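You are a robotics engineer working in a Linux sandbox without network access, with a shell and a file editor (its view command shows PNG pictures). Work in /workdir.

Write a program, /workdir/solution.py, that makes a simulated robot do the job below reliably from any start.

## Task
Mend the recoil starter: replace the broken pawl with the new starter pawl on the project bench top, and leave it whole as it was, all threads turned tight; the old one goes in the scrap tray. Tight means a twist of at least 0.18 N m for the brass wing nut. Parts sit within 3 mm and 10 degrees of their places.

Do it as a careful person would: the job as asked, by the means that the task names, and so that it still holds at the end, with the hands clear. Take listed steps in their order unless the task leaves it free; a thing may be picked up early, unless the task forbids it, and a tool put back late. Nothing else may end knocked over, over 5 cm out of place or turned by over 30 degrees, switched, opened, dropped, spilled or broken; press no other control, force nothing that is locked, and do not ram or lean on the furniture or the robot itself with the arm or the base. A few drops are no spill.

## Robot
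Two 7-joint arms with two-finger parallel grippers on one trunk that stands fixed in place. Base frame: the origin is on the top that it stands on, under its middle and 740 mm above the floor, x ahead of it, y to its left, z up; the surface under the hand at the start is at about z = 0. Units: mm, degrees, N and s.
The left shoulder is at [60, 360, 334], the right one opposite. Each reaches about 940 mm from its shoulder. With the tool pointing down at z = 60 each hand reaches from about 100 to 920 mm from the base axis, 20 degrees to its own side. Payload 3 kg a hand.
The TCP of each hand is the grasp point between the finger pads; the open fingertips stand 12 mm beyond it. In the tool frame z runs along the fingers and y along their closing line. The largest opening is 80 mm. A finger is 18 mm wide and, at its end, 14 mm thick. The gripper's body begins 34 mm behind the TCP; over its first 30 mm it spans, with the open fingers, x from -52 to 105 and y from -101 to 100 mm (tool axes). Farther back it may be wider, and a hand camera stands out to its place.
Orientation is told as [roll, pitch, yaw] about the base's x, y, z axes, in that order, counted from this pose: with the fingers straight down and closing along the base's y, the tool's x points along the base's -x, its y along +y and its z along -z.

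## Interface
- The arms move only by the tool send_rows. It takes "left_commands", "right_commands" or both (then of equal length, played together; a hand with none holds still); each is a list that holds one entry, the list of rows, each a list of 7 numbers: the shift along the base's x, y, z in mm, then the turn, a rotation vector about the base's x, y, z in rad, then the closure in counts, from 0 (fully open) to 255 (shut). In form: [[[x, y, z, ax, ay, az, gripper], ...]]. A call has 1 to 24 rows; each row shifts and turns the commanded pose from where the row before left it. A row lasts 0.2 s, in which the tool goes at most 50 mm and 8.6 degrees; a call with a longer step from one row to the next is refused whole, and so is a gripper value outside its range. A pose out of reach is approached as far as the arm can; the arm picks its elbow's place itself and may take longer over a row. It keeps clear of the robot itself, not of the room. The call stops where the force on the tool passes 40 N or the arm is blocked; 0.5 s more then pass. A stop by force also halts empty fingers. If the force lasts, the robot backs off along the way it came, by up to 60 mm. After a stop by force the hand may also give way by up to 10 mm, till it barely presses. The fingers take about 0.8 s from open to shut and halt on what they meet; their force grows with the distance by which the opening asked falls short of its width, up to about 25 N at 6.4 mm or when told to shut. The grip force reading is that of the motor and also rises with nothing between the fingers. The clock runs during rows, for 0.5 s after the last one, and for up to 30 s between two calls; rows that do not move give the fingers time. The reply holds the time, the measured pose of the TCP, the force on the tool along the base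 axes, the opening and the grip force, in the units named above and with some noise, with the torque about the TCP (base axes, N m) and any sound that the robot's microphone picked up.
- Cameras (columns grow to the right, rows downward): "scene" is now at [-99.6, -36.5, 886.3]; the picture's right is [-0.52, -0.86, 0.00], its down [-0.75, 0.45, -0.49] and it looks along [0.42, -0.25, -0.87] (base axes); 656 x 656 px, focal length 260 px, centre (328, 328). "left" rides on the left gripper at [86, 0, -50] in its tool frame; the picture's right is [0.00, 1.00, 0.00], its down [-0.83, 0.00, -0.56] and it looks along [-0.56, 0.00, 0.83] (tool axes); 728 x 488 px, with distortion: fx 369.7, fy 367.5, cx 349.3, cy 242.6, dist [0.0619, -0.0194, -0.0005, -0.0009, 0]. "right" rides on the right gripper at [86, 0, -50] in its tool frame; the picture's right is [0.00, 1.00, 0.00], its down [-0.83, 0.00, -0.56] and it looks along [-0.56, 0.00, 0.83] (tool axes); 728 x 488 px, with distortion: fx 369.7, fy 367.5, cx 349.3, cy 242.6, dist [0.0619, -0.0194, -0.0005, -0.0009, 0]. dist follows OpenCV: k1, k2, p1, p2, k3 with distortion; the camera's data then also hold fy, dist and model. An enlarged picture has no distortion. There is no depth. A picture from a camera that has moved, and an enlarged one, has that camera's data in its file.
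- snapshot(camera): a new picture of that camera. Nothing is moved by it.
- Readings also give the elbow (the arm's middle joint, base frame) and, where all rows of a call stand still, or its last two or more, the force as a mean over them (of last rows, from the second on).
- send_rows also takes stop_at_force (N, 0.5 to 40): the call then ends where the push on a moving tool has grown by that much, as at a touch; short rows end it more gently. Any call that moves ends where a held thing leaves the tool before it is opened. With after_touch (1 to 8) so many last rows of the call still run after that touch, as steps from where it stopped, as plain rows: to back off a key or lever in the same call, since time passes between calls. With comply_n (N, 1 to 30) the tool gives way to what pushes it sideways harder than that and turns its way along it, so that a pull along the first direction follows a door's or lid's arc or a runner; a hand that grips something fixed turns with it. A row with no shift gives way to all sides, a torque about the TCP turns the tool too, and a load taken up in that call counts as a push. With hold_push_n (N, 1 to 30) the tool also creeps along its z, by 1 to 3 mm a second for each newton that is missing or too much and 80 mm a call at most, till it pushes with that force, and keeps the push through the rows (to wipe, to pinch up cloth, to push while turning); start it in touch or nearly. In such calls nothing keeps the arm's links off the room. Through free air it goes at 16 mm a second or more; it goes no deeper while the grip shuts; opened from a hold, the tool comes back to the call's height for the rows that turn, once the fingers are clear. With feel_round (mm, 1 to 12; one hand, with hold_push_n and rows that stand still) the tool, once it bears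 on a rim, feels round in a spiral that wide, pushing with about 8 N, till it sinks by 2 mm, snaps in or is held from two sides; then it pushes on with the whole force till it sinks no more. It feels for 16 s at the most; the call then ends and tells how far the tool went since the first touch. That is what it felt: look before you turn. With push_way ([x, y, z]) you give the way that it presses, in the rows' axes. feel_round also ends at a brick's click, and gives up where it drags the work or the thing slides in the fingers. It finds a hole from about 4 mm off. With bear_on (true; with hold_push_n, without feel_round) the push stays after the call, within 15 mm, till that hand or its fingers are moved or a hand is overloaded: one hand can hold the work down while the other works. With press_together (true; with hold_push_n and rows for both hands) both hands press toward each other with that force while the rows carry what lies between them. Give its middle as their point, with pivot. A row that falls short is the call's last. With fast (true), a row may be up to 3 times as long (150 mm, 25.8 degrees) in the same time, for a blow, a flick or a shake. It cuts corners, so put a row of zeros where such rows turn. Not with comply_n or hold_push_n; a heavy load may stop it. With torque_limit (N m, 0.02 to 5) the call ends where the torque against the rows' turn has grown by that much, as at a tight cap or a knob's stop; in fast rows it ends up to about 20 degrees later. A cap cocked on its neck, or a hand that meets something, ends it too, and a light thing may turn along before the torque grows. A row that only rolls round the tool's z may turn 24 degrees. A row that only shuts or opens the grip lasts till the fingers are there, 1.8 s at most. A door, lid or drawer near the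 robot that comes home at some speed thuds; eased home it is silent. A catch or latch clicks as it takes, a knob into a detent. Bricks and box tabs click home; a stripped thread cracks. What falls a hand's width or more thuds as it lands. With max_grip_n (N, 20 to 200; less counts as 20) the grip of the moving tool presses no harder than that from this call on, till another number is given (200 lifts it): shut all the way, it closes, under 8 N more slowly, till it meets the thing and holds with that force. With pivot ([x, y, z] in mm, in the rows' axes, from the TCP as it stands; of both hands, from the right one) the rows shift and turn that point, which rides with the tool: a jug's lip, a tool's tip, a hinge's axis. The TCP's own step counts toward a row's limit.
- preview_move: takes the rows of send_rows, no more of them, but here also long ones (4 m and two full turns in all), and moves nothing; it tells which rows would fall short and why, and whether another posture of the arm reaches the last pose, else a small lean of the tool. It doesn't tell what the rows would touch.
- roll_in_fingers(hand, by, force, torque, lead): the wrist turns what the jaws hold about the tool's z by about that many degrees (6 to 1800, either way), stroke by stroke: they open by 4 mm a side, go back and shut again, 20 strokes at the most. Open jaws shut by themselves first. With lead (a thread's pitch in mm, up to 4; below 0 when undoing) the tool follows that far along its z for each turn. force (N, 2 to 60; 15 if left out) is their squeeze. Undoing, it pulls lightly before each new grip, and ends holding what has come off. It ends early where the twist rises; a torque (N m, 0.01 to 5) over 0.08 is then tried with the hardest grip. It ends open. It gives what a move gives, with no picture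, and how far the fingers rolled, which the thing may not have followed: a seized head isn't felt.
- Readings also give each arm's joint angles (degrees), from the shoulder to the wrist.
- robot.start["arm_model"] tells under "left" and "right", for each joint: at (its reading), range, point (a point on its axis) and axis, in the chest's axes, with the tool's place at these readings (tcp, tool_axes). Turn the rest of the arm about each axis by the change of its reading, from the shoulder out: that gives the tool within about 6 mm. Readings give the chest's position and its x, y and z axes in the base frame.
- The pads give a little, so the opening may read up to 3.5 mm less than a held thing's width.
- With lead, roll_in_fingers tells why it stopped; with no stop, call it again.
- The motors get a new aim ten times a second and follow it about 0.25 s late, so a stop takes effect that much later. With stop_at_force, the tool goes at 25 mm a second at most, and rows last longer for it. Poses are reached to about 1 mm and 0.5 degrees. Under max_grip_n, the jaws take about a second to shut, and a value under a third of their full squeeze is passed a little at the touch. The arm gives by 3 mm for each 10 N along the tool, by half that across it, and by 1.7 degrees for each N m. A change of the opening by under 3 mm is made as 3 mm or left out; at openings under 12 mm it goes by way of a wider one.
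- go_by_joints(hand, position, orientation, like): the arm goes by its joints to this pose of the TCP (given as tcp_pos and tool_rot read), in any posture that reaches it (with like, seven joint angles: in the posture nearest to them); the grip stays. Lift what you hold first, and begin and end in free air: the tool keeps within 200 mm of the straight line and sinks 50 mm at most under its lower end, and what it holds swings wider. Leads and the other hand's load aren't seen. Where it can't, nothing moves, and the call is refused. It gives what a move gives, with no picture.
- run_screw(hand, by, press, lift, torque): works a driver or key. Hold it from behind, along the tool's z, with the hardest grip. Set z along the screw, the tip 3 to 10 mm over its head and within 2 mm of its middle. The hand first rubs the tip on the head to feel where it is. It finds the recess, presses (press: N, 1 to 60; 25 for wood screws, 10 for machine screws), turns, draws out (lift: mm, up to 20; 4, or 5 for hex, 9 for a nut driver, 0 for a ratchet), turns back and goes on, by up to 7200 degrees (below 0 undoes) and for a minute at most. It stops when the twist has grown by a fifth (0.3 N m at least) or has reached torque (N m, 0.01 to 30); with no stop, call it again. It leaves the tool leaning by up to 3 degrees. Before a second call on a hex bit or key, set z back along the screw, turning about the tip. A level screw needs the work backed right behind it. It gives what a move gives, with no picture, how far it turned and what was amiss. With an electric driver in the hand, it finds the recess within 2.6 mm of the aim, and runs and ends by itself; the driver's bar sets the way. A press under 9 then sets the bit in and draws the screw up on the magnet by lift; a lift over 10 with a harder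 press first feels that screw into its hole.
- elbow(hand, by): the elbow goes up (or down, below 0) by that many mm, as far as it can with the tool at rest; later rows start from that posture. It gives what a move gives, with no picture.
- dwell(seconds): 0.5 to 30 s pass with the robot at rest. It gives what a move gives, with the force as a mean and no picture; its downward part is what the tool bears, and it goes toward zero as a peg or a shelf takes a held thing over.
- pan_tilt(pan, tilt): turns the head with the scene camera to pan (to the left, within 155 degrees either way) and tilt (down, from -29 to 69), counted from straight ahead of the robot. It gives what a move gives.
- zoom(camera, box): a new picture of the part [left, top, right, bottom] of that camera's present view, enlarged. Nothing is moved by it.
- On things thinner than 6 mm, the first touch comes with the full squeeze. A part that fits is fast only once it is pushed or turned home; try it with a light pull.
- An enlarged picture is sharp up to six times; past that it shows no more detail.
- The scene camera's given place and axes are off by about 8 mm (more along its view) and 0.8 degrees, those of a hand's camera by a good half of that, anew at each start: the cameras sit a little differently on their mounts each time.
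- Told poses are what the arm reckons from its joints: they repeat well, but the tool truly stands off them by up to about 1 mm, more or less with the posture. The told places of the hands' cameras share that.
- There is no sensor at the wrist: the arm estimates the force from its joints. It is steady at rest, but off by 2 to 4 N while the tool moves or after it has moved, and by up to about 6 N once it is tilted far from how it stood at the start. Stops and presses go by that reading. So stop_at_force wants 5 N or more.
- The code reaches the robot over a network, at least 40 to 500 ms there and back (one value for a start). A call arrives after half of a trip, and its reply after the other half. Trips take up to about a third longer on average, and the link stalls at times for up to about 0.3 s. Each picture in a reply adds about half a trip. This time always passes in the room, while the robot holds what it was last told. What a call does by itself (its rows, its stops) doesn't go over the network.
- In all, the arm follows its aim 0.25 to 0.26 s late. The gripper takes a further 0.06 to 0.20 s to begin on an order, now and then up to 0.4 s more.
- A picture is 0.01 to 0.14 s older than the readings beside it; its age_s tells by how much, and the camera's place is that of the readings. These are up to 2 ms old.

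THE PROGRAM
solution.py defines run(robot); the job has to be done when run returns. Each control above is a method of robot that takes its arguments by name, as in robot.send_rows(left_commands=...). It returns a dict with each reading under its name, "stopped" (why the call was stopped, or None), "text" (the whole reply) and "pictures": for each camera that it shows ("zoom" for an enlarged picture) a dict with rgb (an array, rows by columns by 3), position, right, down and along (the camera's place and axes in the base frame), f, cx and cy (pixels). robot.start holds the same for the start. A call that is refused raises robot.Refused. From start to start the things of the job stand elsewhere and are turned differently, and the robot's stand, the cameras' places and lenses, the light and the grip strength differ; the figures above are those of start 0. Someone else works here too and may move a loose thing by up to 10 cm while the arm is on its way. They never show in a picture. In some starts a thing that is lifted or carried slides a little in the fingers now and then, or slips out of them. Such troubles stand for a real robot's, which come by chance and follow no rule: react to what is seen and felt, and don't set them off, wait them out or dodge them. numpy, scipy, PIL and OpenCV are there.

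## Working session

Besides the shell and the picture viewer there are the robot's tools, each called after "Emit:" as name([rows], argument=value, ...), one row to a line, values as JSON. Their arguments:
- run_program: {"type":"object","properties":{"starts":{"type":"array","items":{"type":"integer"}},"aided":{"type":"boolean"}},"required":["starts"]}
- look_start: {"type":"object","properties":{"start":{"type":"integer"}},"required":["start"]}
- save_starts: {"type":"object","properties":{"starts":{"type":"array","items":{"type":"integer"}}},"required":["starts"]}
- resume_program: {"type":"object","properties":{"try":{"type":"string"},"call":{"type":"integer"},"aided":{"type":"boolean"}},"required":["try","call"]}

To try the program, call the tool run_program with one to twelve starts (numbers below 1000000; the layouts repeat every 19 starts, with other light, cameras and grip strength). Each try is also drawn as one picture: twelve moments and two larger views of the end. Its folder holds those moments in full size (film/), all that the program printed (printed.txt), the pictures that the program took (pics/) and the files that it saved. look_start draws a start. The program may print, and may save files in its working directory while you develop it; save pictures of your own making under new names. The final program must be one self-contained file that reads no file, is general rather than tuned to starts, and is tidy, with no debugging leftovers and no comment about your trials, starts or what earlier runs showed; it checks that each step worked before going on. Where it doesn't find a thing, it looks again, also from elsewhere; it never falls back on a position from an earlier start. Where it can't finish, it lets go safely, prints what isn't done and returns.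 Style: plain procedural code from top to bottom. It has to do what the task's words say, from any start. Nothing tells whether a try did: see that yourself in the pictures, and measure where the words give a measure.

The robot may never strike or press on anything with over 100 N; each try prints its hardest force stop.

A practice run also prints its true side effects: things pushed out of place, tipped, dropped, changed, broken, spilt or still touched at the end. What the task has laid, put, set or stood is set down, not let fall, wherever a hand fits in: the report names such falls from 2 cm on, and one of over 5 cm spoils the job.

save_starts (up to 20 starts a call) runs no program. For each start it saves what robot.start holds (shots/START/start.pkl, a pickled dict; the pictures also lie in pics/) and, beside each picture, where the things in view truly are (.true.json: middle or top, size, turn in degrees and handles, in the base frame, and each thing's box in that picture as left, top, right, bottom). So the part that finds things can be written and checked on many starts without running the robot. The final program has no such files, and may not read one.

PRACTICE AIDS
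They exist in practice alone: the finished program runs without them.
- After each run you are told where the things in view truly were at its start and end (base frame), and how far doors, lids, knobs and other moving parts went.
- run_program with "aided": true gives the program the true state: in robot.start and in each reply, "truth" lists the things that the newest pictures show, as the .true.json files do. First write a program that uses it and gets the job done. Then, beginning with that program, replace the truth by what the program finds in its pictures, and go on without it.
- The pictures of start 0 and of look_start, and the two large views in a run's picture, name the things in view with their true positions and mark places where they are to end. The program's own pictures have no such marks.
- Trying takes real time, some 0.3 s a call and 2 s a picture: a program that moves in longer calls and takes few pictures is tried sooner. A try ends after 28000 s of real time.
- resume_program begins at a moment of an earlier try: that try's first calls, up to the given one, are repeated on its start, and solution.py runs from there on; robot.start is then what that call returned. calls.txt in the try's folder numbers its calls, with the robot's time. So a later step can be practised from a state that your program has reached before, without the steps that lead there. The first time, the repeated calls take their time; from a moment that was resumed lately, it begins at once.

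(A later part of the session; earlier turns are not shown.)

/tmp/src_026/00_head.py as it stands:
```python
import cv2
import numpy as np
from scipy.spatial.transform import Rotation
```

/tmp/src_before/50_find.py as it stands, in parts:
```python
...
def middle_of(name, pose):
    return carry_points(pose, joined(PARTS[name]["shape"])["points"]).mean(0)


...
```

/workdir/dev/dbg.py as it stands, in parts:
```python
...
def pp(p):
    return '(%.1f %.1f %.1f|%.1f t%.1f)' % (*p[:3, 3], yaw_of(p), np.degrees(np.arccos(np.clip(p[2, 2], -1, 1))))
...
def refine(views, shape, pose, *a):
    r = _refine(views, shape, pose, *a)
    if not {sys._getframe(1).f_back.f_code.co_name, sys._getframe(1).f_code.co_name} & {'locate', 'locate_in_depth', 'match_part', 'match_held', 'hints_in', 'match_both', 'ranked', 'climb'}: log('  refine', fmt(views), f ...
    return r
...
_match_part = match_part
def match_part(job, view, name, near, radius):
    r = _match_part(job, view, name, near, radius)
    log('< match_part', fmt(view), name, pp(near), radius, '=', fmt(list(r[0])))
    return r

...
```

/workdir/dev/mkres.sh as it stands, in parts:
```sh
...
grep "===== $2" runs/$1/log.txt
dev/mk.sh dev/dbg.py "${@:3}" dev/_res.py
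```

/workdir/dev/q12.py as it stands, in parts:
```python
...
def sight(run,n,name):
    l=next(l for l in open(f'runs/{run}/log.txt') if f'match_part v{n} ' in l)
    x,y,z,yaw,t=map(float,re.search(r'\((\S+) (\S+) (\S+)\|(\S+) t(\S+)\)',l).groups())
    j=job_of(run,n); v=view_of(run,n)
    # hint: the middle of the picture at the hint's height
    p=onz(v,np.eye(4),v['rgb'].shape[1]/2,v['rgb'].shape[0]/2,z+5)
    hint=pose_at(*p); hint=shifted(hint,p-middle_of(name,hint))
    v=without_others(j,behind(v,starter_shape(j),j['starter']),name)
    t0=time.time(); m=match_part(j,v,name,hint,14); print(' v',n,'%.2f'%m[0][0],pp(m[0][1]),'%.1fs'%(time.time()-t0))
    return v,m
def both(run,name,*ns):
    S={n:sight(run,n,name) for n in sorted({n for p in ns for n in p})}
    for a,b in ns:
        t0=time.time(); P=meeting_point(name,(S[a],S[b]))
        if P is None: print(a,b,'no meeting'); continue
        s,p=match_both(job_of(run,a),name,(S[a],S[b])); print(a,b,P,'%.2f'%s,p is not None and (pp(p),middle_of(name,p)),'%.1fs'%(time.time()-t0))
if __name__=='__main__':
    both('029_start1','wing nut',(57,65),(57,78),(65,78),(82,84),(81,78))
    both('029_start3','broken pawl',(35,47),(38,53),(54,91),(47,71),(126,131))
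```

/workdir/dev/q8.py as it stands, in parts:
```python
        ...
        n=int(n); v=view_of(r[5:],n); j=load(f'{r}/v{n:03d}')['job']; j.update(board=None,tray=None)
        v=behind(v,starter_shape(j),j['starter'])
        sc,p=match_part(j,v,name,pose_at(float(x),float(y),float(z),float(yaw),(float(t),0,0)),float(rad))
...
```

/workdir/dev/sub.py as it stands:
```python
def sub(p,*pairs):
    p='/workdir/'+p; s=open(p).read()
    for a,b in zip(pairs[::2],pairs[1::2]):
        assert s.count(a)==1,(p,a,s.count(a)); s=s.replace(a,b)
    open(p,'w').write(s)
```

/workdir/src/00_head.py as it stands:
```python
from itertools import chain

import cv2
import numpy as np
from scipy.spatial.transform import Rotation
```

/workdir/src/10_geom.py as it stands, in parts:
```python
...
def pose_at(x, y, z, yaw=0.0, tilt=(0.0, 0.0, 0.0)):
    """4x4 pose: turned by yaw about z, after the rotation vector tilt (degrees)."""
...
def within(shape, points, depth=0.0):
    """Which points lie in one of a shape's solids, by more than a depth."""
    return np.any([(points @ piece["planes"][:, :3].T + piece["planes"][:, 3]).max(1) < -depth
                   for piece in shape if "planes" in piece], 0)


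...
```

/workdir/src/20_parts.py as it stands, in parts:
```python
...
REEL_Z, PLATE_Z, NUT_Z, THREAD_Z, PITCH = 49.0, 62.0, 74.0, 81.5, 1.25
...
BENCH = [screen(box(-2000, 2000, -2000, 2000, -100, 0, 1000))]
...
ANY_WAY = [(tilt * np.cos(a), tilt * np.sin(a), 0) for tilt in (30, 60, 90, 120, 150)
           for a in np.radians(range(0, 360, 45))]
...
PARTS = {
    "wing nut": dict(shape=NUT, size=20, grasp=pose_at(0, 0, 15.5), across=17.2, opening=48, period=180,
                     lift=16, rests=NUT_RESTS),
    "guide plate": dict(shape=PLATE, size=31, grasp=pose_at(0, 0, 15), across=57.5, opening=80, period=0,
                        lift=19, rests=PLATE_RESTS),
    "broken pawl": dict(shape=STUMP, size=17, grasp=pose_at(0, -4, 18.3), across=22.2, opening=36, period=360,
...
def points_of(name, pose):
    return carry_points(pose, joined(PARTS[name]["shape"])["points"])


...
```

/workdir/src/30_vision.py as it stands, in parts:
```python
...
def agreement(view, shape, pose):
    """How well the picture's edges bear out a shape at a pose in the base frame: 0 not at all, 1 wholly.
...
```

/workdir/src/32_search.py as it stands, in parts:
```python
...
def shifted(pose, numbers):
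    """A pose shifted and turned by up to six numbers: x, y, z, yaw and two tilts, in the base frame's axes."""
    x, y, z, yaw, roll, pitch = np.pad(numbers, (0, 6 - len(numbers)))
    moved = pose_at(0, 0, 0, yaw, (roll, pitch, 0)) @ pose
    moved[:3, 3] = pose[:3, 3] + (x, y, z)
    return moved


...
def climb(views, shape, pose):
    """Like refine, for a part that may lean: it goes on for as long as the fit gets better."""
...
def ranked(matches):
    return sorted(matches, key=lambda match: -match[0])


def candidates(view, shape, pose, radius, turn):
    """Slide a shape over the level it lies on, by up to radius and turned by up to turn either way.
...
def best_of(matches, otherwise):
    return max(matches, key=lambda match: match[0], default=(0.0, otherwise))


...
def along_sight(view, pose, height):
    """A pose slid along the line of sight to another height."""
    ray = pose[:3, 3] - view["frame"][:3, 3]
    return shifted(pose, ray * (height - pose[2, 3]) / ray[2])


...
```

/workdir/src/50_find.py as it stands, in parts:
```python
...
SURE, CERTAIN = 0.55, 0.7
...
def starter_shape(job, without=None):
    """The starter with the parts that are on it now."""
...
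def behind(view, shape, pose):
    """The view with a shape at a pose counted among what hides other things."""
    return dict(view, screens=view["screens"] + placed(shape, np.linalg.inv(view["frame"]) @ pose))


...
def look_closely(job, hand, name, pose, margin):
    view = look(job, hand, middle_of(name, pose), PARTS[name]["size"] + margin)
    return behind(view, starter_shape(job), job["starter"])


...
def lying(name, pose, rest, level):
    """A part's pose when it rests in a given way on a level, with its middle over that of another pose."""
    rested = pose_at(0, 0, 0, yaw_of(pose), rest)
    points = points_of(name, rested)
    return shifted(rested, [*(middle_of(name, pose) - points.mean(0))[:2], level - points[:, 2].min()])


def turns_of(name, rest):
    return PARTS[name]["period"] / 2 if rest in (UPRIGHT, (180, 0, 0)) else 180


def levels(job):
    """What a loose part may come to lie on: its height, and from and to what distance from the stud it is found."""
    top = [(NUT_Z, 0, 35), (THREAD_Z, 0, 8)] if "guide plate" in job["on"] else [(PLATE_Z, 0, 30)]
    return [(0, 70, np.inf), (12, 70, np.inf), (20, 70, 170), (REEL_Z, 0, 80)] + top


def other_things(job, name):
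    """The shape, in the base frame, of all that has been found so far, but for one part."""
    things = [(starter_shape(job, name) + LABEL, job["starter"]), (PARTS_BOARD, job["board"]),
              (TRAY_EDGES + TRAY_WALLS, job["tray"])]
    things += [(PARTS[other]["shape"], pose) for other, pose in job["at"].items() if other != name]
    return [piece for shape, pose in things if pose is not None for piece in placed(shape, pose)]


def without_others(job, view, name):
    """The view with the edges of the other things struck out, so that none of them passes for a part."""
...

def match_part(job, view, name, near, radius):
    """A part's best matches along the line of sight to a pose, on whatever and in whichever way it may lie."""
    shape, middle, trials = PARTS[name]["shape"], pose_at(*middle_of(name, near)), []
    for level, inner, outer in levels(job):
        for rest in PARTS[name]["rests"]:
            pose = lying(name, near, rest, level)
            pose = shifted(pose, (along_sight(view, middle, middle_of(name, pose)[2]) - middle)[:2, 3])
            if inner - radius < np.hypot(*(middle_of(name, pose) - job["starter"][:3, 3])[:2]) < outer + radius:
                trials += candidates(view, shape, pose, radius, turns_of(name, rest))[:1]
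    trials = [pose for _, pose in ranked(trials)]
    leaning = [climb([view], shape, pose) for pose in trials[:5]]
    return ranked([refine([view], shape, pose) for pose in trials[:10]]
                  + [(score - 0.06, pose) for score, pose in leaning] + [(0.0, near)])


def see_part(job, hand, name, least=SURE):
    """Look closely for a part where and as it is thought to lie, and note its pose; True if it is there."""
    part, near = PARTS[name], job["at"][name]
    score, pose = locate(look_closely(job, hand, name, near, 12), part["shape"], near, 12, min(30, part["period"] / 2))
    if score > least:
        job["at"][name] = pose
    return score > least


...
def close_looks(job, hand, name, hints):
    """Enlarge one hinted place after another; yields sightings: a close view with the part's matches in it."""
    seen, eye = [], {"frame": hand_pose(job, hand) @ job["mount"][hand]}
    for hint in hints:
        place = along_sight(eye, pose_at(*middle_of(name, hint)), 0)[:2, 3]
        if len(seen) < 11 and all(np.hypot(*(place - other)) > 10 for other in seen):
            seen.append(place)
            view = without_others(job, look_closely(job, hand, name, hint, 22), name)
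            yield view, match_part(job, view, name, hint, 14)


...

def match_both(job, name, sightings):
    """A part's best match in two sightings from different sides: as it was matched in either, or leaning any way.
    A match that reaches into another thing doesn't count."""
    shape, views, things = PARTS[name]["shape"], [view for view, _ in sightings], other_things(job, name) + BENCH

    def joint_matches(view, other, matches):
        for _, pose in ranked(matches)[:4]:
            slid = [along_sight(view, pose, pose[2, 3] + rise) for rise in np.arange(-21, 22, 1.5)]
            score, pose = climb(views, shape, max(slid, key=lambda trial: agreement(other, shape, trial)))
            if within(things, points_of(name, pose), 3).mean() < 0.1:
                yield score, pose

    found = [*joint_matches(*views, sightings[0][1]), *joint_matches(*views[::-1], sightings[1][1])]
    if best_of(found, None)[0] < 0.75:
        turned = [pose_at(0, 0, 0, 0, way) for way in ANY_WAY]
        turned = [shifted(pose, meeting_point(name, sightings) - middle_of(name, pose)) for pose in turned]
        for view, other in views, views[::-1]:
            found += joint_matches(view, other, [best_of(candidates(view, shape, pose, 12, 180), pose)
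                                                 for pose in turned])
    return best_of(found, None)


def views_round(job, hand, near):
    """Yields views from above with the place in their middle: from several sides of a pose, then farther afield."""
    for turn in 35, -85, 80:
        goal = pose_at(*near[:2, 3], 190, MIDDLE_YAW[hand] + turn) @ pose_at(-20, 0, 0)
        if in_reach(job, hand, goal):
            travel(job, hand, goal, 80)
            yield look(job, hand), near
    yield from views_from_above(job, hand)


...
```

View /workdir/pics/m1.png

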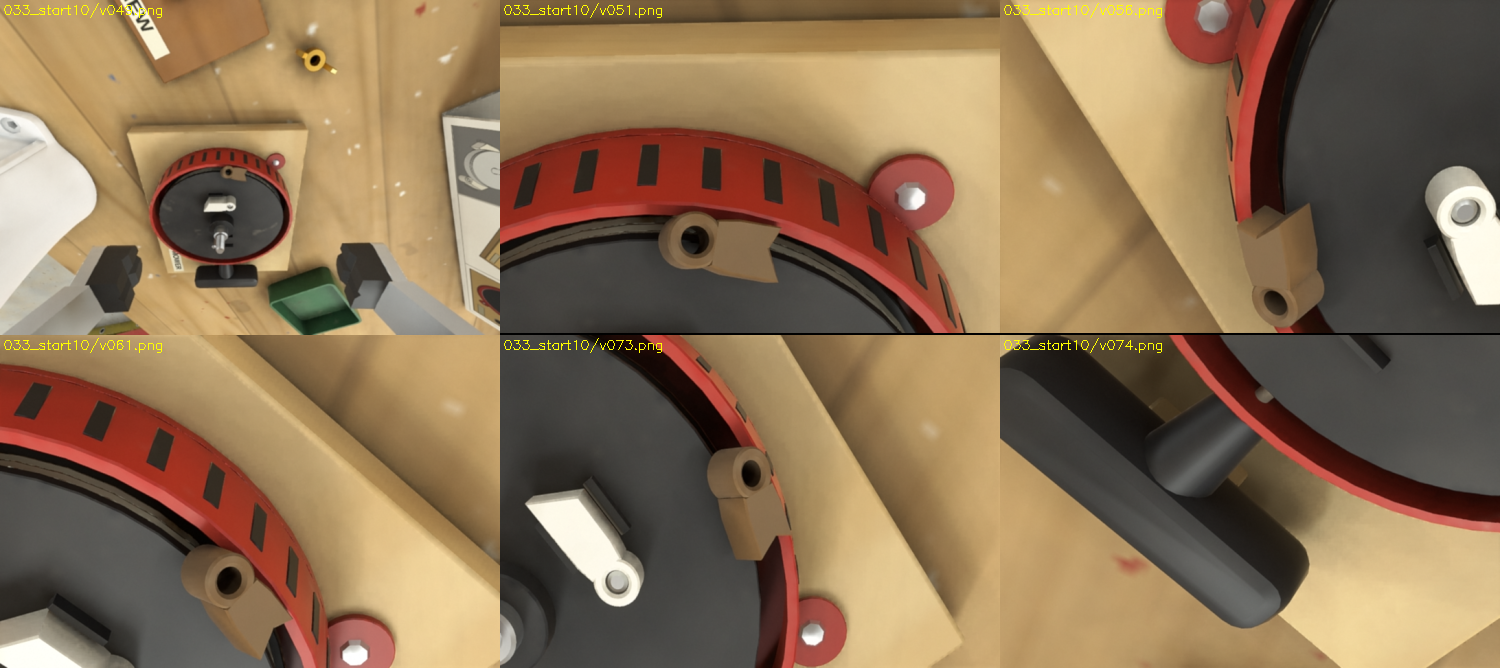

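```bash
cd /workdir && python - <<'E'
exec(open('dev/sub.py').read())
s=open('src/50_find.py').read()
a=s.index('def match_part('); b=s.index('def see_part(')
s=s[:a]+'''def match_part(job, view, name, near):
    """A part's best matches along the line of sight to a pose: as it may lie on anything, or else leaning any way."""
    shape, middle, matches = PARTS[name]["shape"], pose_at(*middle_of(name, near)), [(0.0, near)]
    for rests, supports in (PARTS[name]["rests"], levels(job)), (ANY_WAY, [(4, 70, np.inf), (REEL_Z, 0, 80)]):
        trials = []
        for (level, inner, outer), rest in product(supports, rests):
            pose = lying(name, near, rest, level)
            pose = shifted(pose, (along_sight(view, middle, middle_of(name, pose)[2]) - middle)[:2, 3])
            if inner - 14 < np.hypot(*(middle_of(name, pose) - job["starter"][:3, 3])[:2]) < outer + 14:
                trials += candidates(view, shape, pose, 14, turns_of(name, rest))[:1]
        trials = [pose for _, pose in ranked(trials)]
        leaning = [climb([view], shape, pose) for pose in trials[:5]]
        matches += [refine([view], shape, pose) for pose in trials[:10]]
        matches += [(score - 0.06, pose) for score, pose in leaning]
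        if ranked(matches)[0][0] > CERTAIN:
            break
    return ranked(matches)


'''+s[b:]
a=s.index('def match_both('); b=s.index('def views_round(')
s=s[:a]+'''def match_both(job, name, sightings):
    """A part's best match in two sightings from different sides; one that reaches into another thing doesn't count."""
    shape, things, found = PARTS[name]["shape"], other_things(job, name) + BENCH, []
    views = [view for view, _ in sightings]
    for (view, matches), other in zip(sightings, views[::-1]):
        for _, pose in matches[:6]:
            slid = [along_sight(view, pose, pose[2, 3] + rise) for rise in np.arange(-30, 31, 1.5)]
            found.append(climb(views, shape, max(slid, key=lambda trial: agreement(other, shape, trial))))
    return best_of([match for match in found if within(things, points_of(name, match[1]), 3).mean() < 0.1], None)


'''+s[b:]
open('src/50_find.py','w').write(s)
sub('src/50_find.py','''            view = without_others(job, look_closely(job, hand, name, hint, 22), name)
            yield view, match_part(job, view, name, hint, 14)''','''            view = look_closely(job, hand, name, hint, 22)
            yield view, match_part(job, without_others(job, view, name), name, hint)''')
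sub('src/00_head.py','import chain','import chain, product')
sub('dev/dbg.py','''def match_part(job, view, name, near, radius):
    r = _match_part(job, view, name, near, radius)''','''def match_part(job, view, name, near):
    r = _match_part(job, view, name, near)''','pp(near), radius,','pp(near),')
sub('dev/q12.py',"v=without_others(j,behind(v,starter_shape(j),j['starter']),name)","v=behind(v,starter_shape(j),j['starter'])","match_part(j,v,name,hint,14)","match_part(j,without_others(j,v,name),name,hint)",
"""    both('029_start1','wing nut',(57,65),(57,78),(65,78),(82,84),(81,78))
    both('029_start3','broken pawl',(35,47),(38,53),(54,91),(47,71),(126,131))""",
"""    both('029_start1','wing nut',(57,65),(65,78),(82,84),(81,78))
    both('029_start3','broken pawl',(35,47),(38,53),(54,48),(126,131))
    both('033_start10','broken pawl',(51,56),(56,61),(61,73),(68,72),(68,74))""")
E
python dev/q12.py
```

```text
 v 57 0.71 (302.25 -110.85 28.55 | 119.3 tilt 150.0) 8.3s
 v 65 0.73 (303.79 -112.53 28.39 | -59.1 tilt 148.6) 10.0s
 v 78 0.73 (301.78 -110.89 28.50 | -60.6 tilt 150.0) 8.6s
 v 81 0.78 (300.10 -112.97 29.26 | 119.8 tilt 147.6) 8.3s
 v 82 0.77 (564.94 -67.76 12.05 | -72.3 tilt 6.4) 1.9s
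 v 84 0.29 (578.23 -59.98 11.69 | -145.0 tilt 60.0) 7.7s
57 65 [ 304.28 -115.31   18.38] 0.73 ('(302.40 -111.52 25.99 | 120.1 tilt 148.1)', array([ 304.44, -115.45,   18.88])) 2.8s
65 78 [ 303.92 -115.37   18.01] 0.75 ('(302.12 -111.42 25.54 | 120.0 tilt 148.0)', array([ 303.93, -115.46,   18.44])) 2.6s
82 84 [569.26 -65.67  19.55] 0.47 ('(572.34 -65.10 5.88 | -74.4 tilt 7.8)', array([571.31, -64.63,  14.17])) 2.8s
81 78 [ 303.96 -115.43   17.41] 0.74 ('(301.78 -111.71 25.38 | -60.1 tilt 149.0)', array([ 303.81, -115.51,   18.21])) 2.8s
 v 35 0.61 (315.45 -376.72 54.49 | -120.3 tilt 90.0) 7.8s
 v 38 0.66 (326.34 -373.77 54.47 | -159.4 tilt 90.0) 7.7s
 v 47 0.66 (323.18 -376.37 54.48 | -152.2 tilt 90.0) 7.4s
 v 48 0.46 (297.38 -252.80 56.98 | -122.2 tilt 30.8) 4.0s
 v 53 0.59 (318.73 -375.74 54.50 | -159.4 tilt 90.0) 7.4s
 v 54 0.79 (301.77 -255.46 56.54 | -83.8 tilt 90.0) 0.7s
 v 126 0.79 (313.48 -260.94 55.06 | 93.6 tilt 90.4) 0.7s
 v 131 0.72 (300.80 -255.63 56.40 | -80.9 tilt 90.0) 0.7s
35 47 [ 325.16 -389.94   41.33] 0.35 ('(313.65 -369.16 60.16 | 113.8 tilt 89.9)', array([ 318.19, -364.98,   57.9 ])) 1.7s
38 53 no meeting
54 48 [ 304.71 -258.46   48.14] 0.85 ('(301.93 -257.35 54.69 | -83.6 tilt 90.0)', array([ 307.71, -256.39,   57.7 ])) 1.8s
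126 131 [ 307.28 -256.54   58.  ] 0.71 ('(302.02 -258.51 53.98 | -83.0 tilt 90.3)', array([ 307.8 , -257.47,   56.95])) 1.8s
 v 51 0.44 (245.27 -198.43 62.32 | 53.0 tilt 120.1) 7.8s
 v 56 0.58 (277.60 -210.57 52.65 | -90.7 tilt 30.0) 7.9s
 v 61 0.38 (215.56 -208.20 56.58 | -117.8 tilt 59.7) 7.9s
 v 68 0.63 (316.46 -354.61 53.79 | -152.9 tilt 64.8) 7.6s
 v 72 0.49 (313.38 -359.58 54.93 | 48.9 tilt 91.5) 7.6s
 v 73 0.82 (257.55 -217.29 54.04 | -78.6 tilt 35.4) 7.7s
 v 74 0.51 (313.31 -360.25 54.73 | -135.0 tilt 85.7) 7.8s
51 56 [ 255.17 -217.99   10.6 ] 0.38 ('(238.61 -185.97 66.52 | 40.4 tilt 59.8)', array([ 242.36, -191.31,   67.32])) 1.9s
56 61 no meeting
61 73 no meeting
68 72 [ 310.76 -366.1    46.09] 0.54 ('(318.69 -355.82 54.80 | 168.7 tilt 86.8)', array([ 312.14, -355.86,   55.36])) 1.7s
68 74 [ 310.91 -366.92   45.52] 0.53 ('(318.71 -356.58 54.26 | 147.1 tilt 88.4)', array([ 312.14, -356.59,   54.66])) 1.8s
```

```bash
cd /workdir && wc -l src/*.py && cat src/00_head.py src/10_geom.py src/20_parts.py
```

```text
    7 src/00_head.py
  138 src/10_geom.py
   67 src/20_parts.py
  129 src/30_vision.py
  101 src/32_search.py
   52 src/35_camera.py
  156 src/40_motion.py
  282 src/50_find.py
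  310 src/60_handle.py
  131 src/70_nut.py
  119 src/80_job.py
 1492 total
from itertools import chain, product

import cv2
import numpy as np
from scipy.spatial.transform import Rotation


# ---------------------------------------------------------------- poses

def pose_at(x, y, z, yaw=0.0, tilt=(0.0, 0.0, 0.0)):
    """4x4 pose: turned by yaw about z, after the rotation vector tilt (degrees)."""
    a = np.radians(yaw)
    pose = np.eye(4)
    pose[:2, :2] = [[np.cos(a), -np.sin(a)], [np.sin(a), np.cos(a)]]
    if any(tilt):
        pose[:3, :3] = pose[:3, :3] @ Rotation.from_rotvec(tilt, degrees=True).as_matrix()
    pose[:3, 3] = x, y, z
    return pose


def carry_points(pose, points):
    return np.asarray(points, float) @ pose[:3, :3].T + pose[:3, 3]


def yaw_of(pose):
    return np.degrees(np.arctan2(pose[1, 0], pose[0, 0]))


def tilt_of(pose):
    return np.degrees(np.arccos(np.clip(pose[2, 2], -1, 1)))


def raised(pose, by):
    return pose_at(0, 0, by) @ pose


def nearest_angle(angle, near, period=360.0):
    return (angle - near + period / 2) % period - period / 2 + near


# ---------------------------------------------------------------- shapes
# A shape is a list of pieces. A piece has points along its edges with their
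# directions, and, if it is a convex solid, the planes that bound it.

def line(corners, spacing=0.8, closed=False):
    corners = np.asarray(corners, float)
    ends = np.roll(corners, -1, 0) if closed else corners[1:]
    points, ways = [], []
    for a, b in zip(corners, ends):
        length = np.linalg.norm(b - a)
        count = max(1, round(length / spacing))
        points.append(a + np.outer((np.arange(count) + 0.5) / count, b - a))
        ways.append(np.tile((b - a) / length, (count, 1)))
    return {"points": np.vstack(points), "ways": np.vstack(ways)}


def ring(radius, z, spacing=0.8):
    a = np.linspace(0, 2 * np.pi, max(12, round(2 * np.pi * radius / spacing)), endpoint=False)
    return {"points": np.c_[radius * np.cos(a), radius * np.sin(a), z + 0 * a],
            "ways": np.c_[-np.sin(a), np.cos(a), 0 * a]}


def joined(pieces):
    return {key: np.vstack([piece[key] for piece in pieces]) for key in ("points", "ways")}


def walls(outline, low, high):
    """Bounding planes of a prism on a convex, anticlockwise outline."""
    outline = np.asarray(outline, float)
    side = np.roll(outline, -1, 0) - outline
    normal = np.c_[side[:, 1], -side[:, 0]] / np.linalg.norm(side, axis=1)[:, None]
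    planes = np.c_[normal, np.zeros(len(normal)), -(normal * outline).sum(1)]
    return np.vstack([planes, [0, 0, 1, -high], [0, 0, -1, low]])


def prism(outline, low, high, spacing=0.8, uprights=None):
    edges = [line([(x, y, z) for x, y in outline], spacing, True) for z in (low, high)]
    edges += [line([(x, y, low), (x, y, high)], spacing) for x, y in uprights or outline]
    return dict(joined(edges), planes=walls(outline, low, high))


def box(x0, x1, y0, y1, low, high, spacing=0.8):
    return prism([(x0, y0), (x1, y0), (x1, y1), (x0, y1)], low, high, spacing)


def cylinder(radius, low, high, spacing=0.8):
    a = np.linspace(0, 2 * np.pi, 32, endpoint=False)
    return dict(joined([ring(radius, low, spacing), ring(radius, high, spacing)]),
                planes=walls(radius * np.c_[np.cos(a), np.sin(a)], low, high),
                barrel=(radius, low, high, spacing), frame=np.eye(4))


def screen(piece):
    """A solid that only hides what is behind it."""
    return {"points": np.zeros((0, 3)), "ways": np.zeros((0, 3)), "planes": piece["planes"]}


def placed(shape, pose):
    out = []
    for piece in shape:
        piece = dict(piece, points=carry_points(pose, piece["points"]), ways=piece["ways"] @ pose[:3, :3].T)
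        if "planes" in piece:
            piece["planes"] = piece["planes"] @ np.linalg.inv(pose)
        if "frame" in piece:
            piece["frame"] = pose @ piece["frame"]
        out.append(piece)
    return out


def within(shape, points, depth=0.0):
    """Which points lie in one of a shape's solids, by more than a depth."""
    return np.any([(points @ piece["planes"][:, :3].T + piece["planes"][:, 3]).max(1) < -depth
                   for piece in shape if "planes" in piece], 0)


def edges_seen(shape, eye, screens=()):
    """Edge points of a shape, with their directions, that neither it nor the screens hide from the eye."""
    edges = []
    for piece in shape:
        own = [piece]
        if "barrel" in piece:
            radius, low, high, spacing = piece["barrel"]
            x, y, _ = carry_points(np.linalg.inv(piece["frame"]), eye)
            spread = np.arccos(min(1.0, radius / max(np.hypot(x, y), 1e-6)))
            for a in np.arctan2(y, x) + np.array([spread, -spread]):
                ends = [(radius * np.cos(a), radius * np.sin(a), z) for z in (low, high)]
                own.append(line(carry_points(piece["frame"], ends), spacing))
        own = joined(own)
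        free = np.ones(len(own["points"]), bool)
        for other in shape:
            if "planes" in piece and "planes" in other and other is not piece:
                free &= (own["points"] @ other["planes"][:, :3].T + other["planes"][:, 3]).max(1) > 0.05
        edges.append({key: own[key][free] for key in own})
    edges = joined(edges)
    points, ways = edges["points"], edges["ways"]
    for piece in [*shape, *screens]:
        if "planes" in piece and len(points):
            normals = piece["planes"][:, :3].T
            start = points @ normals + piece["planes"][:, 3] + 0.12
            slope = (eye - points) @ normals
            crossing = -start / np.where(abs(slope) < 1e-9, 1e-9, slope)
            enter = np.where(slope < 0, crossing, 0).max(1)
            leave = np.where(slope >= 0, crossing, 1).min(1)
            points, ways = points[enter >= leave], ways[enter >= leave]
    return points, ways
# ---------------------------------------------------------------- the things, in mm
# The starter's origin is on the bench under its stud, with x toward the pull handle.
# A part's origin is in the middle of its underside; a pawl's y runs from its eye to its tip.

REEL_Z, PLATE_Z, NUT_Z, THREAD_Z, PITCH = 49.0, 62.0, 74.0, 81.5, 1.25
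SEATS = [pose_at(31, 0, REEL_Z), pose_at(-31, 0, REEL_Z, 180)]

EYE = placed([cylinder(5.5, 0, 11), ring(2.9, 10.2)], pose_at(0, -10, 0))
PAWL = EYE + [prism([(4.5, -6.8), (5.3, -2), (5.3, 9.5), (-5.3, 15.5), (-5.3, -2), (-4.5, -6.8)], 0, 11,
                    uprights=[(5.3, 9.5), (-5.3, 15.5)])]
STUMP = EYE + [prism([(4.5, -6.8), (5.3, -2), (5.3, 7.5), (-0.8, 4), (-0.8, -6.8)], 0, 11, uprights=[(5.3, 7.5)]),
               prism([(-0.8, -6.8), (-0.8, 4), (-5.3, 6.5), (-5.3, -2), (-4.5, -6.8)], 0, 11,
                     uprights=[(-5.3, 6.5)])]
PLATE = [cylinder(28.8, 0, 11.3, 1.5), ring(28.8, 8.4, 1.5), ring(4.6, 11.8), ring(25.7, -0.2, 1.5)]
WING = placed([prism([(8, 1), (13, 3), (18.5, 9.5), (18.5, 17.5), (14.5, 18), (8, 9.5)], -1.8, 1.8)],
              pose_at(0, 0, 0, 0, (90, 0, 0)))
NUT = [cylinder(8.6, 0, 10.6), ring(4.65, 10.7)] + WING + placed(WING, pose_at(0, 0, 0, 180))

RIM = [ring(65.68, REEL_Z, 3), ring(72.45, 50, 3), ring(75.56, 49.62, 3)]
BOARD = [(-92.5, -87.6), (136.6, -87.6), (136.6, 87.6), (-92.5, 87.6)]
HOUSING = RIM + [line([(x, y, 19.1) for x, y in BOARD], 4, True), screen(prism(BOARD, 0, 19)),
                 screen(cylinder(75, 20, 48.5)), screen(box(75, 127, -9, 9, 28, 48)),
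                 screen(box(104, 128, -41, 41, 24, 51))]
for lug in (-57.8, 57.7), (57.8, 57.7), (57.8, -57.7):
    HOUSING += placed([ring(10.1, 21.5, 1.5)], pose_at(*lug, 0))
LABEL = [line([(81.4, -77.1, 20), (131, -77.1, 20), (131, -62.8, 20), (81.4, -62.8, 20)], 2.5, True)]
SPINDLE = [cylinder(12.95, REEL_Z, 60.5, 1.5), cylinder(7, 61, 70), cylinder(3.9, 70, 85.5), ring(2.95, 88.1)]
PIN_AND_RIBS = (placed([cylinder(2.5, 0, 9)], pose_at(0, -10, 0))
                + [box(x, x + 2.9, -3, 10.7, 0, 3.9, 1.5) for x in (-9.2, 6.3)])
TRAY_EDGES = [line([(x, y, z), (-x, y, z), (-x, -y, z), (x, -y, z)], 3, True)
              for x, y, z in ((70, 55, 30), (65, 50, 30), (70, 55, 0), (65, 50, 4))]
TRAY = TRAY_EDGES[:2]
TRAY_WALLS = [screen(box(*wall, 0, 30)) for wall in ((-70, 70, 50, 55), (-70, 70, -55, -50), (65, 70, -55, 55),
                                                     (-70, -65, -55, 55))]
PARTS_BOARD = [box(-55, 55, -50, 50, 0, 12, 2.5),
               line([(35, -31, 12.1), (-35, -31, 12.1), (-35, -45.5, 12.1), (35, -45.5, 12.1)], 2.5, True)]
BENCH = [screen(box(-2000, 2000, -2000, 2000, -100, 0, 1000))]

UPRIGHT = (0, 0, 0)
PAWL_RESTS = [UPRIGHT, (0, 90, 0), (0, -90, 0), (0, 180, 0)]
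PLATE_RESTS = [UPRIGHT] + [(tilt, 0, 0) for tilt in (20, 40, 60, 90, 130, 155, 180)]
NUT_RESTS = [UPRIGHT, (90, 0, 0), (88, 17, -17), (88, -17, 17), (133, 0, 0), (180, 0, 0)]
ANY_WAY = [(tilt * np.cos(a), tilt * np.sin(a), 0) for tilt in (30, 60, 90, 120, 150)
           for a in np.radians(range(0, 360, 45))]

# grasp: the hand's pose on the part; across: the part's width there; opening: the jaws' on the way to it;
# period: the turn after which it looks the same (0: any); lift: how far it rises to clear its pin or stud;
# rests: the ways in which it can lie, as rotation vectors.
PARTS = {
    "wing nut": dict(shape=NUT, size=20, grasp=pose_at(0, 0, 15.5), across=17.2, opening=48, period=180,
                     lift=16, rests=NUT_RESTS),
    "guide plate": dict(shape=PLATE, size=31, grasp=pose_at(0, 0, 15), across=57.5, opening=80, period=0,
                        lift=19, rests=PLATE_RESTS),
    "broken pawl": dict(shape=STUMP, size=17, grasp=pose_at(0, -4, 18.3), across=22.2, opening=36, period=360,
                        lift=13, rests=PAWL_RESTS + [(-90, 0, 0)]),
    "new pawl": dict(shape=PAWL, size=17, grasp=pose_at(-2.1, 0, 15, 11.7), across=30.8, opening=44, period=360,
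                     lift=13, rests=PAWL_RESTS),
    "sound pawl": dict(shape=PAWL),
}


def points_of(name, pose):
    return carry_points(pose, joined(PARTS[name]["shape"])["points"])


def middle_of(name, pose):
    return points_of(name, pose).mean(0)
```

```bash
cd /workdir && cat src/35_camera.py src/40_motion.py
```

```text
MOUNT = pose_at(-86, 0, 50, 90, (145.77, 0, 0))


def fingers_at(width):
    finger = [box(-9.5, 9.5, width / 2 - 0.3, width / 2 + 15, -12.5, 12, 50),
              box(-12, 12, width / 2 + 4, width / 2 + 60, 2, 60, 50)]
    return finger + placed(finger, pose_at(0, 0, 0, 180))


def look(job, hand, at=None, half=0.0):
    """A view from a hand's camera; with a point, enlarged to that many mm either side of it."""
    mount = job["mount"][hand]
    frame = hand_pose(job, hand) @ mount
    if at is None:
        picture = job["robot"].snapshot(camera=hand)["pictures"][hand]
    else:
        lens = job["lens"][hand]
        point = carry_points(np.linalg.inv(frame), [at])
        size = np.array(lens["rgb"].shape[1::-1])
        reach = size / 2 * np.clip(half * lens["lens"][0] / max(point[0, 2], 1) / (size[1] / 2), 1 / 6, 1)
        middle = np.clip(to_pixels(lens, point)[0], reach, size - reach)
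        corners = [int(round(v)) for v in (*(middle - reach), *(middle + reach))]
        picture = job["robot"].zoom(camera=hand, box=corners)["pictures"]["zoom"]
    view = make_view(picture, frame, placed(fingers_at(job["now"][hand + "_width"]), np.linalg.inv(mount)))
    view["hand"] = hand_pose(job, hand)
    return view


def calibrate(views, shape, pose):
    """Fit the camera's place on the hand and a thing's place on the bench to views from several sides.
    Returns the poorest agreement among the views, the camera's mount and the thing's pose."""
    rows, places = [], []
    for view in views:
        view["frame"] = view["hand"] @ MOUNT
        score, seen = locate_in_depth(view, shape, pose, 26, 2)
        rows.append(score ** 4 * np.c_[np.eye(3)[:, :2], -view["frame"][:3, :3]])
        places.append(score ** 4 * seen[:3, 3])
    x, y, *offset = np.linalg.lstsq(np.vstack(rows), np.concatenate(places), rcond=None)[0]
    pose = pose_at(x, y, 0, yaw_of(pose))

    def mount(n):
        return MOUNT @ pose_at(*n[:3], 0, n[3:6])

    def terms(n):
        return [(view, shape, np.linalg.inv(view["hand"] @ mount(n)) @ shifted(pose, [n[6], n[7], 0, n[8]]))
                for view in views]

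    numbers = fit_edges(terms, [0] * 9, [6, 6, 6, 0.5, 0.5, 0.5, 10, 10, 5], (2, 1.5, 1.5, 1, 1, 0.6, 0.6),
                        offset + [0] * 6)
    pose = shifted(pose, [numbers[6], numbers[7], 0, numbers[8]])
    score = min(agreement(dict(view, frame=view["hand"] @ mount(numbers)), shape, pose) for view in views)
    return score, mount(numbers), pose
# ---------------------------------------------------------------- moving the hands
# A hand's pose is that of its TCP, with z up and the camera behind (at -x) while the fingers point down.

MIDDLE_YAW = {"left": -100.0, "right": 10.0}
STILL = [0.0] * 6
LEFT_BASE, RIGHT_BASE = np.array([60.0, 360.0]), np.array([60.0, -360.0])
CROSSING = np.array([290.0, -200.0])  # the right hand changes sides here, well short of the leaflet


class Unfinished(Exception):
    """The job can't go on."""


class OutOfReach(Unfinished):
    """One hand can't get at a part."""


def hand_pose(job, hand):
    now = job["now"]
    pose = pose_at(*now[hand + "_tcp_pos"])
    pose[:3, :3] = Rotation.from_euler("xyz", now[hand + "_tool_rot"], degrees=True).as_matrix()
    return pose


def hand_yaw(job, hand):
    return nearest_angle(yaw_of(hand_pose(job, hand)), MIDDLE_YAW[hand])


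def between(hand, start, goal, shares):
    """Poses on the straight line between two, the wrist turning the way that stays within its range."""
    ends = []
    for pose in start, goal:
        yaw = nearest_angle(yaw_of(pose), MIDDLE_YAW[hand])
        lean = Rotation.from_matrix((pose_at(0, 0, 0, -yaw) @ pose)[:3, :3]).as_rotvec(degrees=True)
        ends.append(np.array([*pose[:3, 3], yaw, *lean]))
    steps = [ends[0] + share * (ends[1] - ends[0]) for share in shares]
    return [pose_at(*step[:4], step[4:]) for step in steps], np.linalg.norm((ends[1] - ends[0])[3:])


def send(job, hand, rows, width=None, **options):
    """Play rows of shift and turn with the jaws at an opening; returns why the robot stopped, if it did."""
    if width is not None:
        job["width"][hand] = width
    closure = float(np.clip(255 * (1 - job["width"][hand] / 80), 0, 255))
    rows = [[*map(float, row), closure] for row in rows]
    for first in range(0, len(rows), 24):
        job["now"] = job["robot"].send_rows(**{hand + "_commands": [rows[first:first + 24]]}, **options)
        if job["now"]["stopped"]:
            break
    return job["now"]["stopped"]


def rows_along(path):
    return [[*(b - a)[:3, 3], *Rotation.from_matrix(b[:3, :3] @ a[:3, :3].T).as_rotvec()]
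            for a, b in zip(path, path[1:])]


def move(job, hand, *poses, width=None, step=30.0, **options):
    """Go through poses on straight lines and come to rest; returns why the robot stopped, if it did."""
    rows = []
    for start, goal in zip((hand_pose(job, hand), *poses), poses):
        _, turn = between(hand, start, goal, [])
        count = int(max(np.linalg.norm((goal - start)[:3, 3]) / step, turn / 8)) + 1
        rows += rows_along(between(hand, start, goal, np.linspace(0, 1, count + 1))[0])
    return send(job, hand, rows + [STILL], width, **options)


def way_to(job, hand, goal):
    """Poses that lead up, over the things and down to a goal. A part is carried no higher than it must be."""
    stations, path = [hand_pose(job, hand), goal], []
    if hand == "right" and (stations[0][1, 3] > CROSSING[1]) != (goal[1, 3] > CROSSING[1]):
        halfway = between(hand, *stations, [0.5])[0][0]
        stations.insert(1, shifted(halfway, CROSSING - halfway[:2, 3]))
    for start, end in zip(stations, stations[1:]):
        _, turn = between(hand, start, end, [])
        count = int(max(np.hypot(*(end - start)[:2, 3]) / 28, turn / 60)) + 2
        path += between(hand, start, end, np.linspace(0, 1, count))[0]
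    heights = np.interp([np.hypot(*(pose - job["starter"])[:2, 3]) for pose in path], [80, 130, 170, 210],
                        [122, 88, 88, 55] if job["held"][hand] else [122, 122, 110, 90])
    return [raised(pose, max(0, height - pose[2, 3])) for pose, height in zip(path, heights)] + [goal]


def in_reach(job, hand, goal):
    path = [hand_pose(job, hand), *way_to(job, hand, goal)]
    path = [*path[:-2:len(path) // 20 + 1], *path[-2:]]
    rows = [[*map(float, row), 0.0] for row in rows_along(path)]
    return "fall short" not in job["robot"].preview_move(**{hand + "_commands": [rows]})["text"]


def travel(job, hand, goal, width=None):
    """Go to a pose by way of free air; False if the hand lost what it held on the way."""
    for attempt in range(4):
        stopped = move(job, hand, *way_to(job, hand, goal), width=width)
        here = hand_pose(job, hand)
        if job["held"][hand] and not holding(job, hand):
            return False
        strayed = hand == "left" and attempt == 0 and goal[2, 3] < 200 and abs(elbow_strayed(job)) > 30
        if not stopped and not strayed and np.linalg.norm((here - goal)[:3, 3]) < 10:
            return True
        move(job, hand, raised(here, max(20, 135 - here[2, 3])))
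        set_elbow(job, hand)
    raise Unfinished(f"the {hand} arm's way is barred")


def settle(job, hand, goal, within=0.3):
    """Bring the hand exactly over a pose. Small steps stick in the joints, so each try comes down from above."""
    for _ in range(5):
        here = hand_pose(job, hand)
        turn = Rotation.from_matrix(here[:3, :3] @ goal[:3, :3].T).magnitude()
        if np.hypot(*(here - goal)[:2, 3]) < within and abs((here - goal)[2, 3]) < 1.5 and turn < 0.012:
            return
        move(job, hand, raised(goal, 6), goal, step=3)


def lower(job, hand, height):
    """Go gently down to a height, or till something bears; returns how far above it the hand ended."""
    for _ in range(3):
        gap = hand_pose(job, hand)[2, 3] - height
        count = int(gap / 1.3) + 1
        if gap < 1.2 or not send(job, hand, [[0, 0, -gap / count, 0, 0, 0]] * count, stop_at_force=6):
            break
        if job["held"][hand] and not holding(job, hand):
            break
    return hand_pose(job, hand)[2, 3] - height


def grip(job, hand, width):
    send(job, hand, [STILL], width)
    return job["now"][hand + "_width"]


def holding(job, hand):
    """Whether the jaws are shut on a part: the stud, which they may meet when one slips out, is thinner than any."""
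    return job["width"][hand] == 0 and job["now"][hand + "_width"] > 8.5


def go_by_joints(job, hand, position, orientation, like):
    """Go to a pose in the posture nearest to given joint angles; False if the robot finds no way there."""
    try:
        job["now"] = job["robot"].go_by_joints(hand=hand, position=position, orientation=orientation, like=like)
    except job["robot"].Refused:
        return False
    return not job["now"]["stopped"]


def elbow_strayed(job):
    """By how many degrees the left elbow has swung out toward the post, beyond what the wrist's turn asks for."""
    return job["now"]["left_joint angles"][2] + 12 + 0.18 * hand_yaw(job, "left")


def set_elbow(job, hand):
    """In free air, swing the left elbow back to its place."""
    now = job["now"]
    if hand == "left" and abs(elbow_strayed(job)) > 5:
        like = now["left_joint angles"] - elbow_strayed(job) * np.array([-1, 0, 1, 0, -0.8, 0, 0.5])
        go_by_joints(job, hand, now["left_tcp_pos"], now["left_tool_rot"], like.tolist())
```

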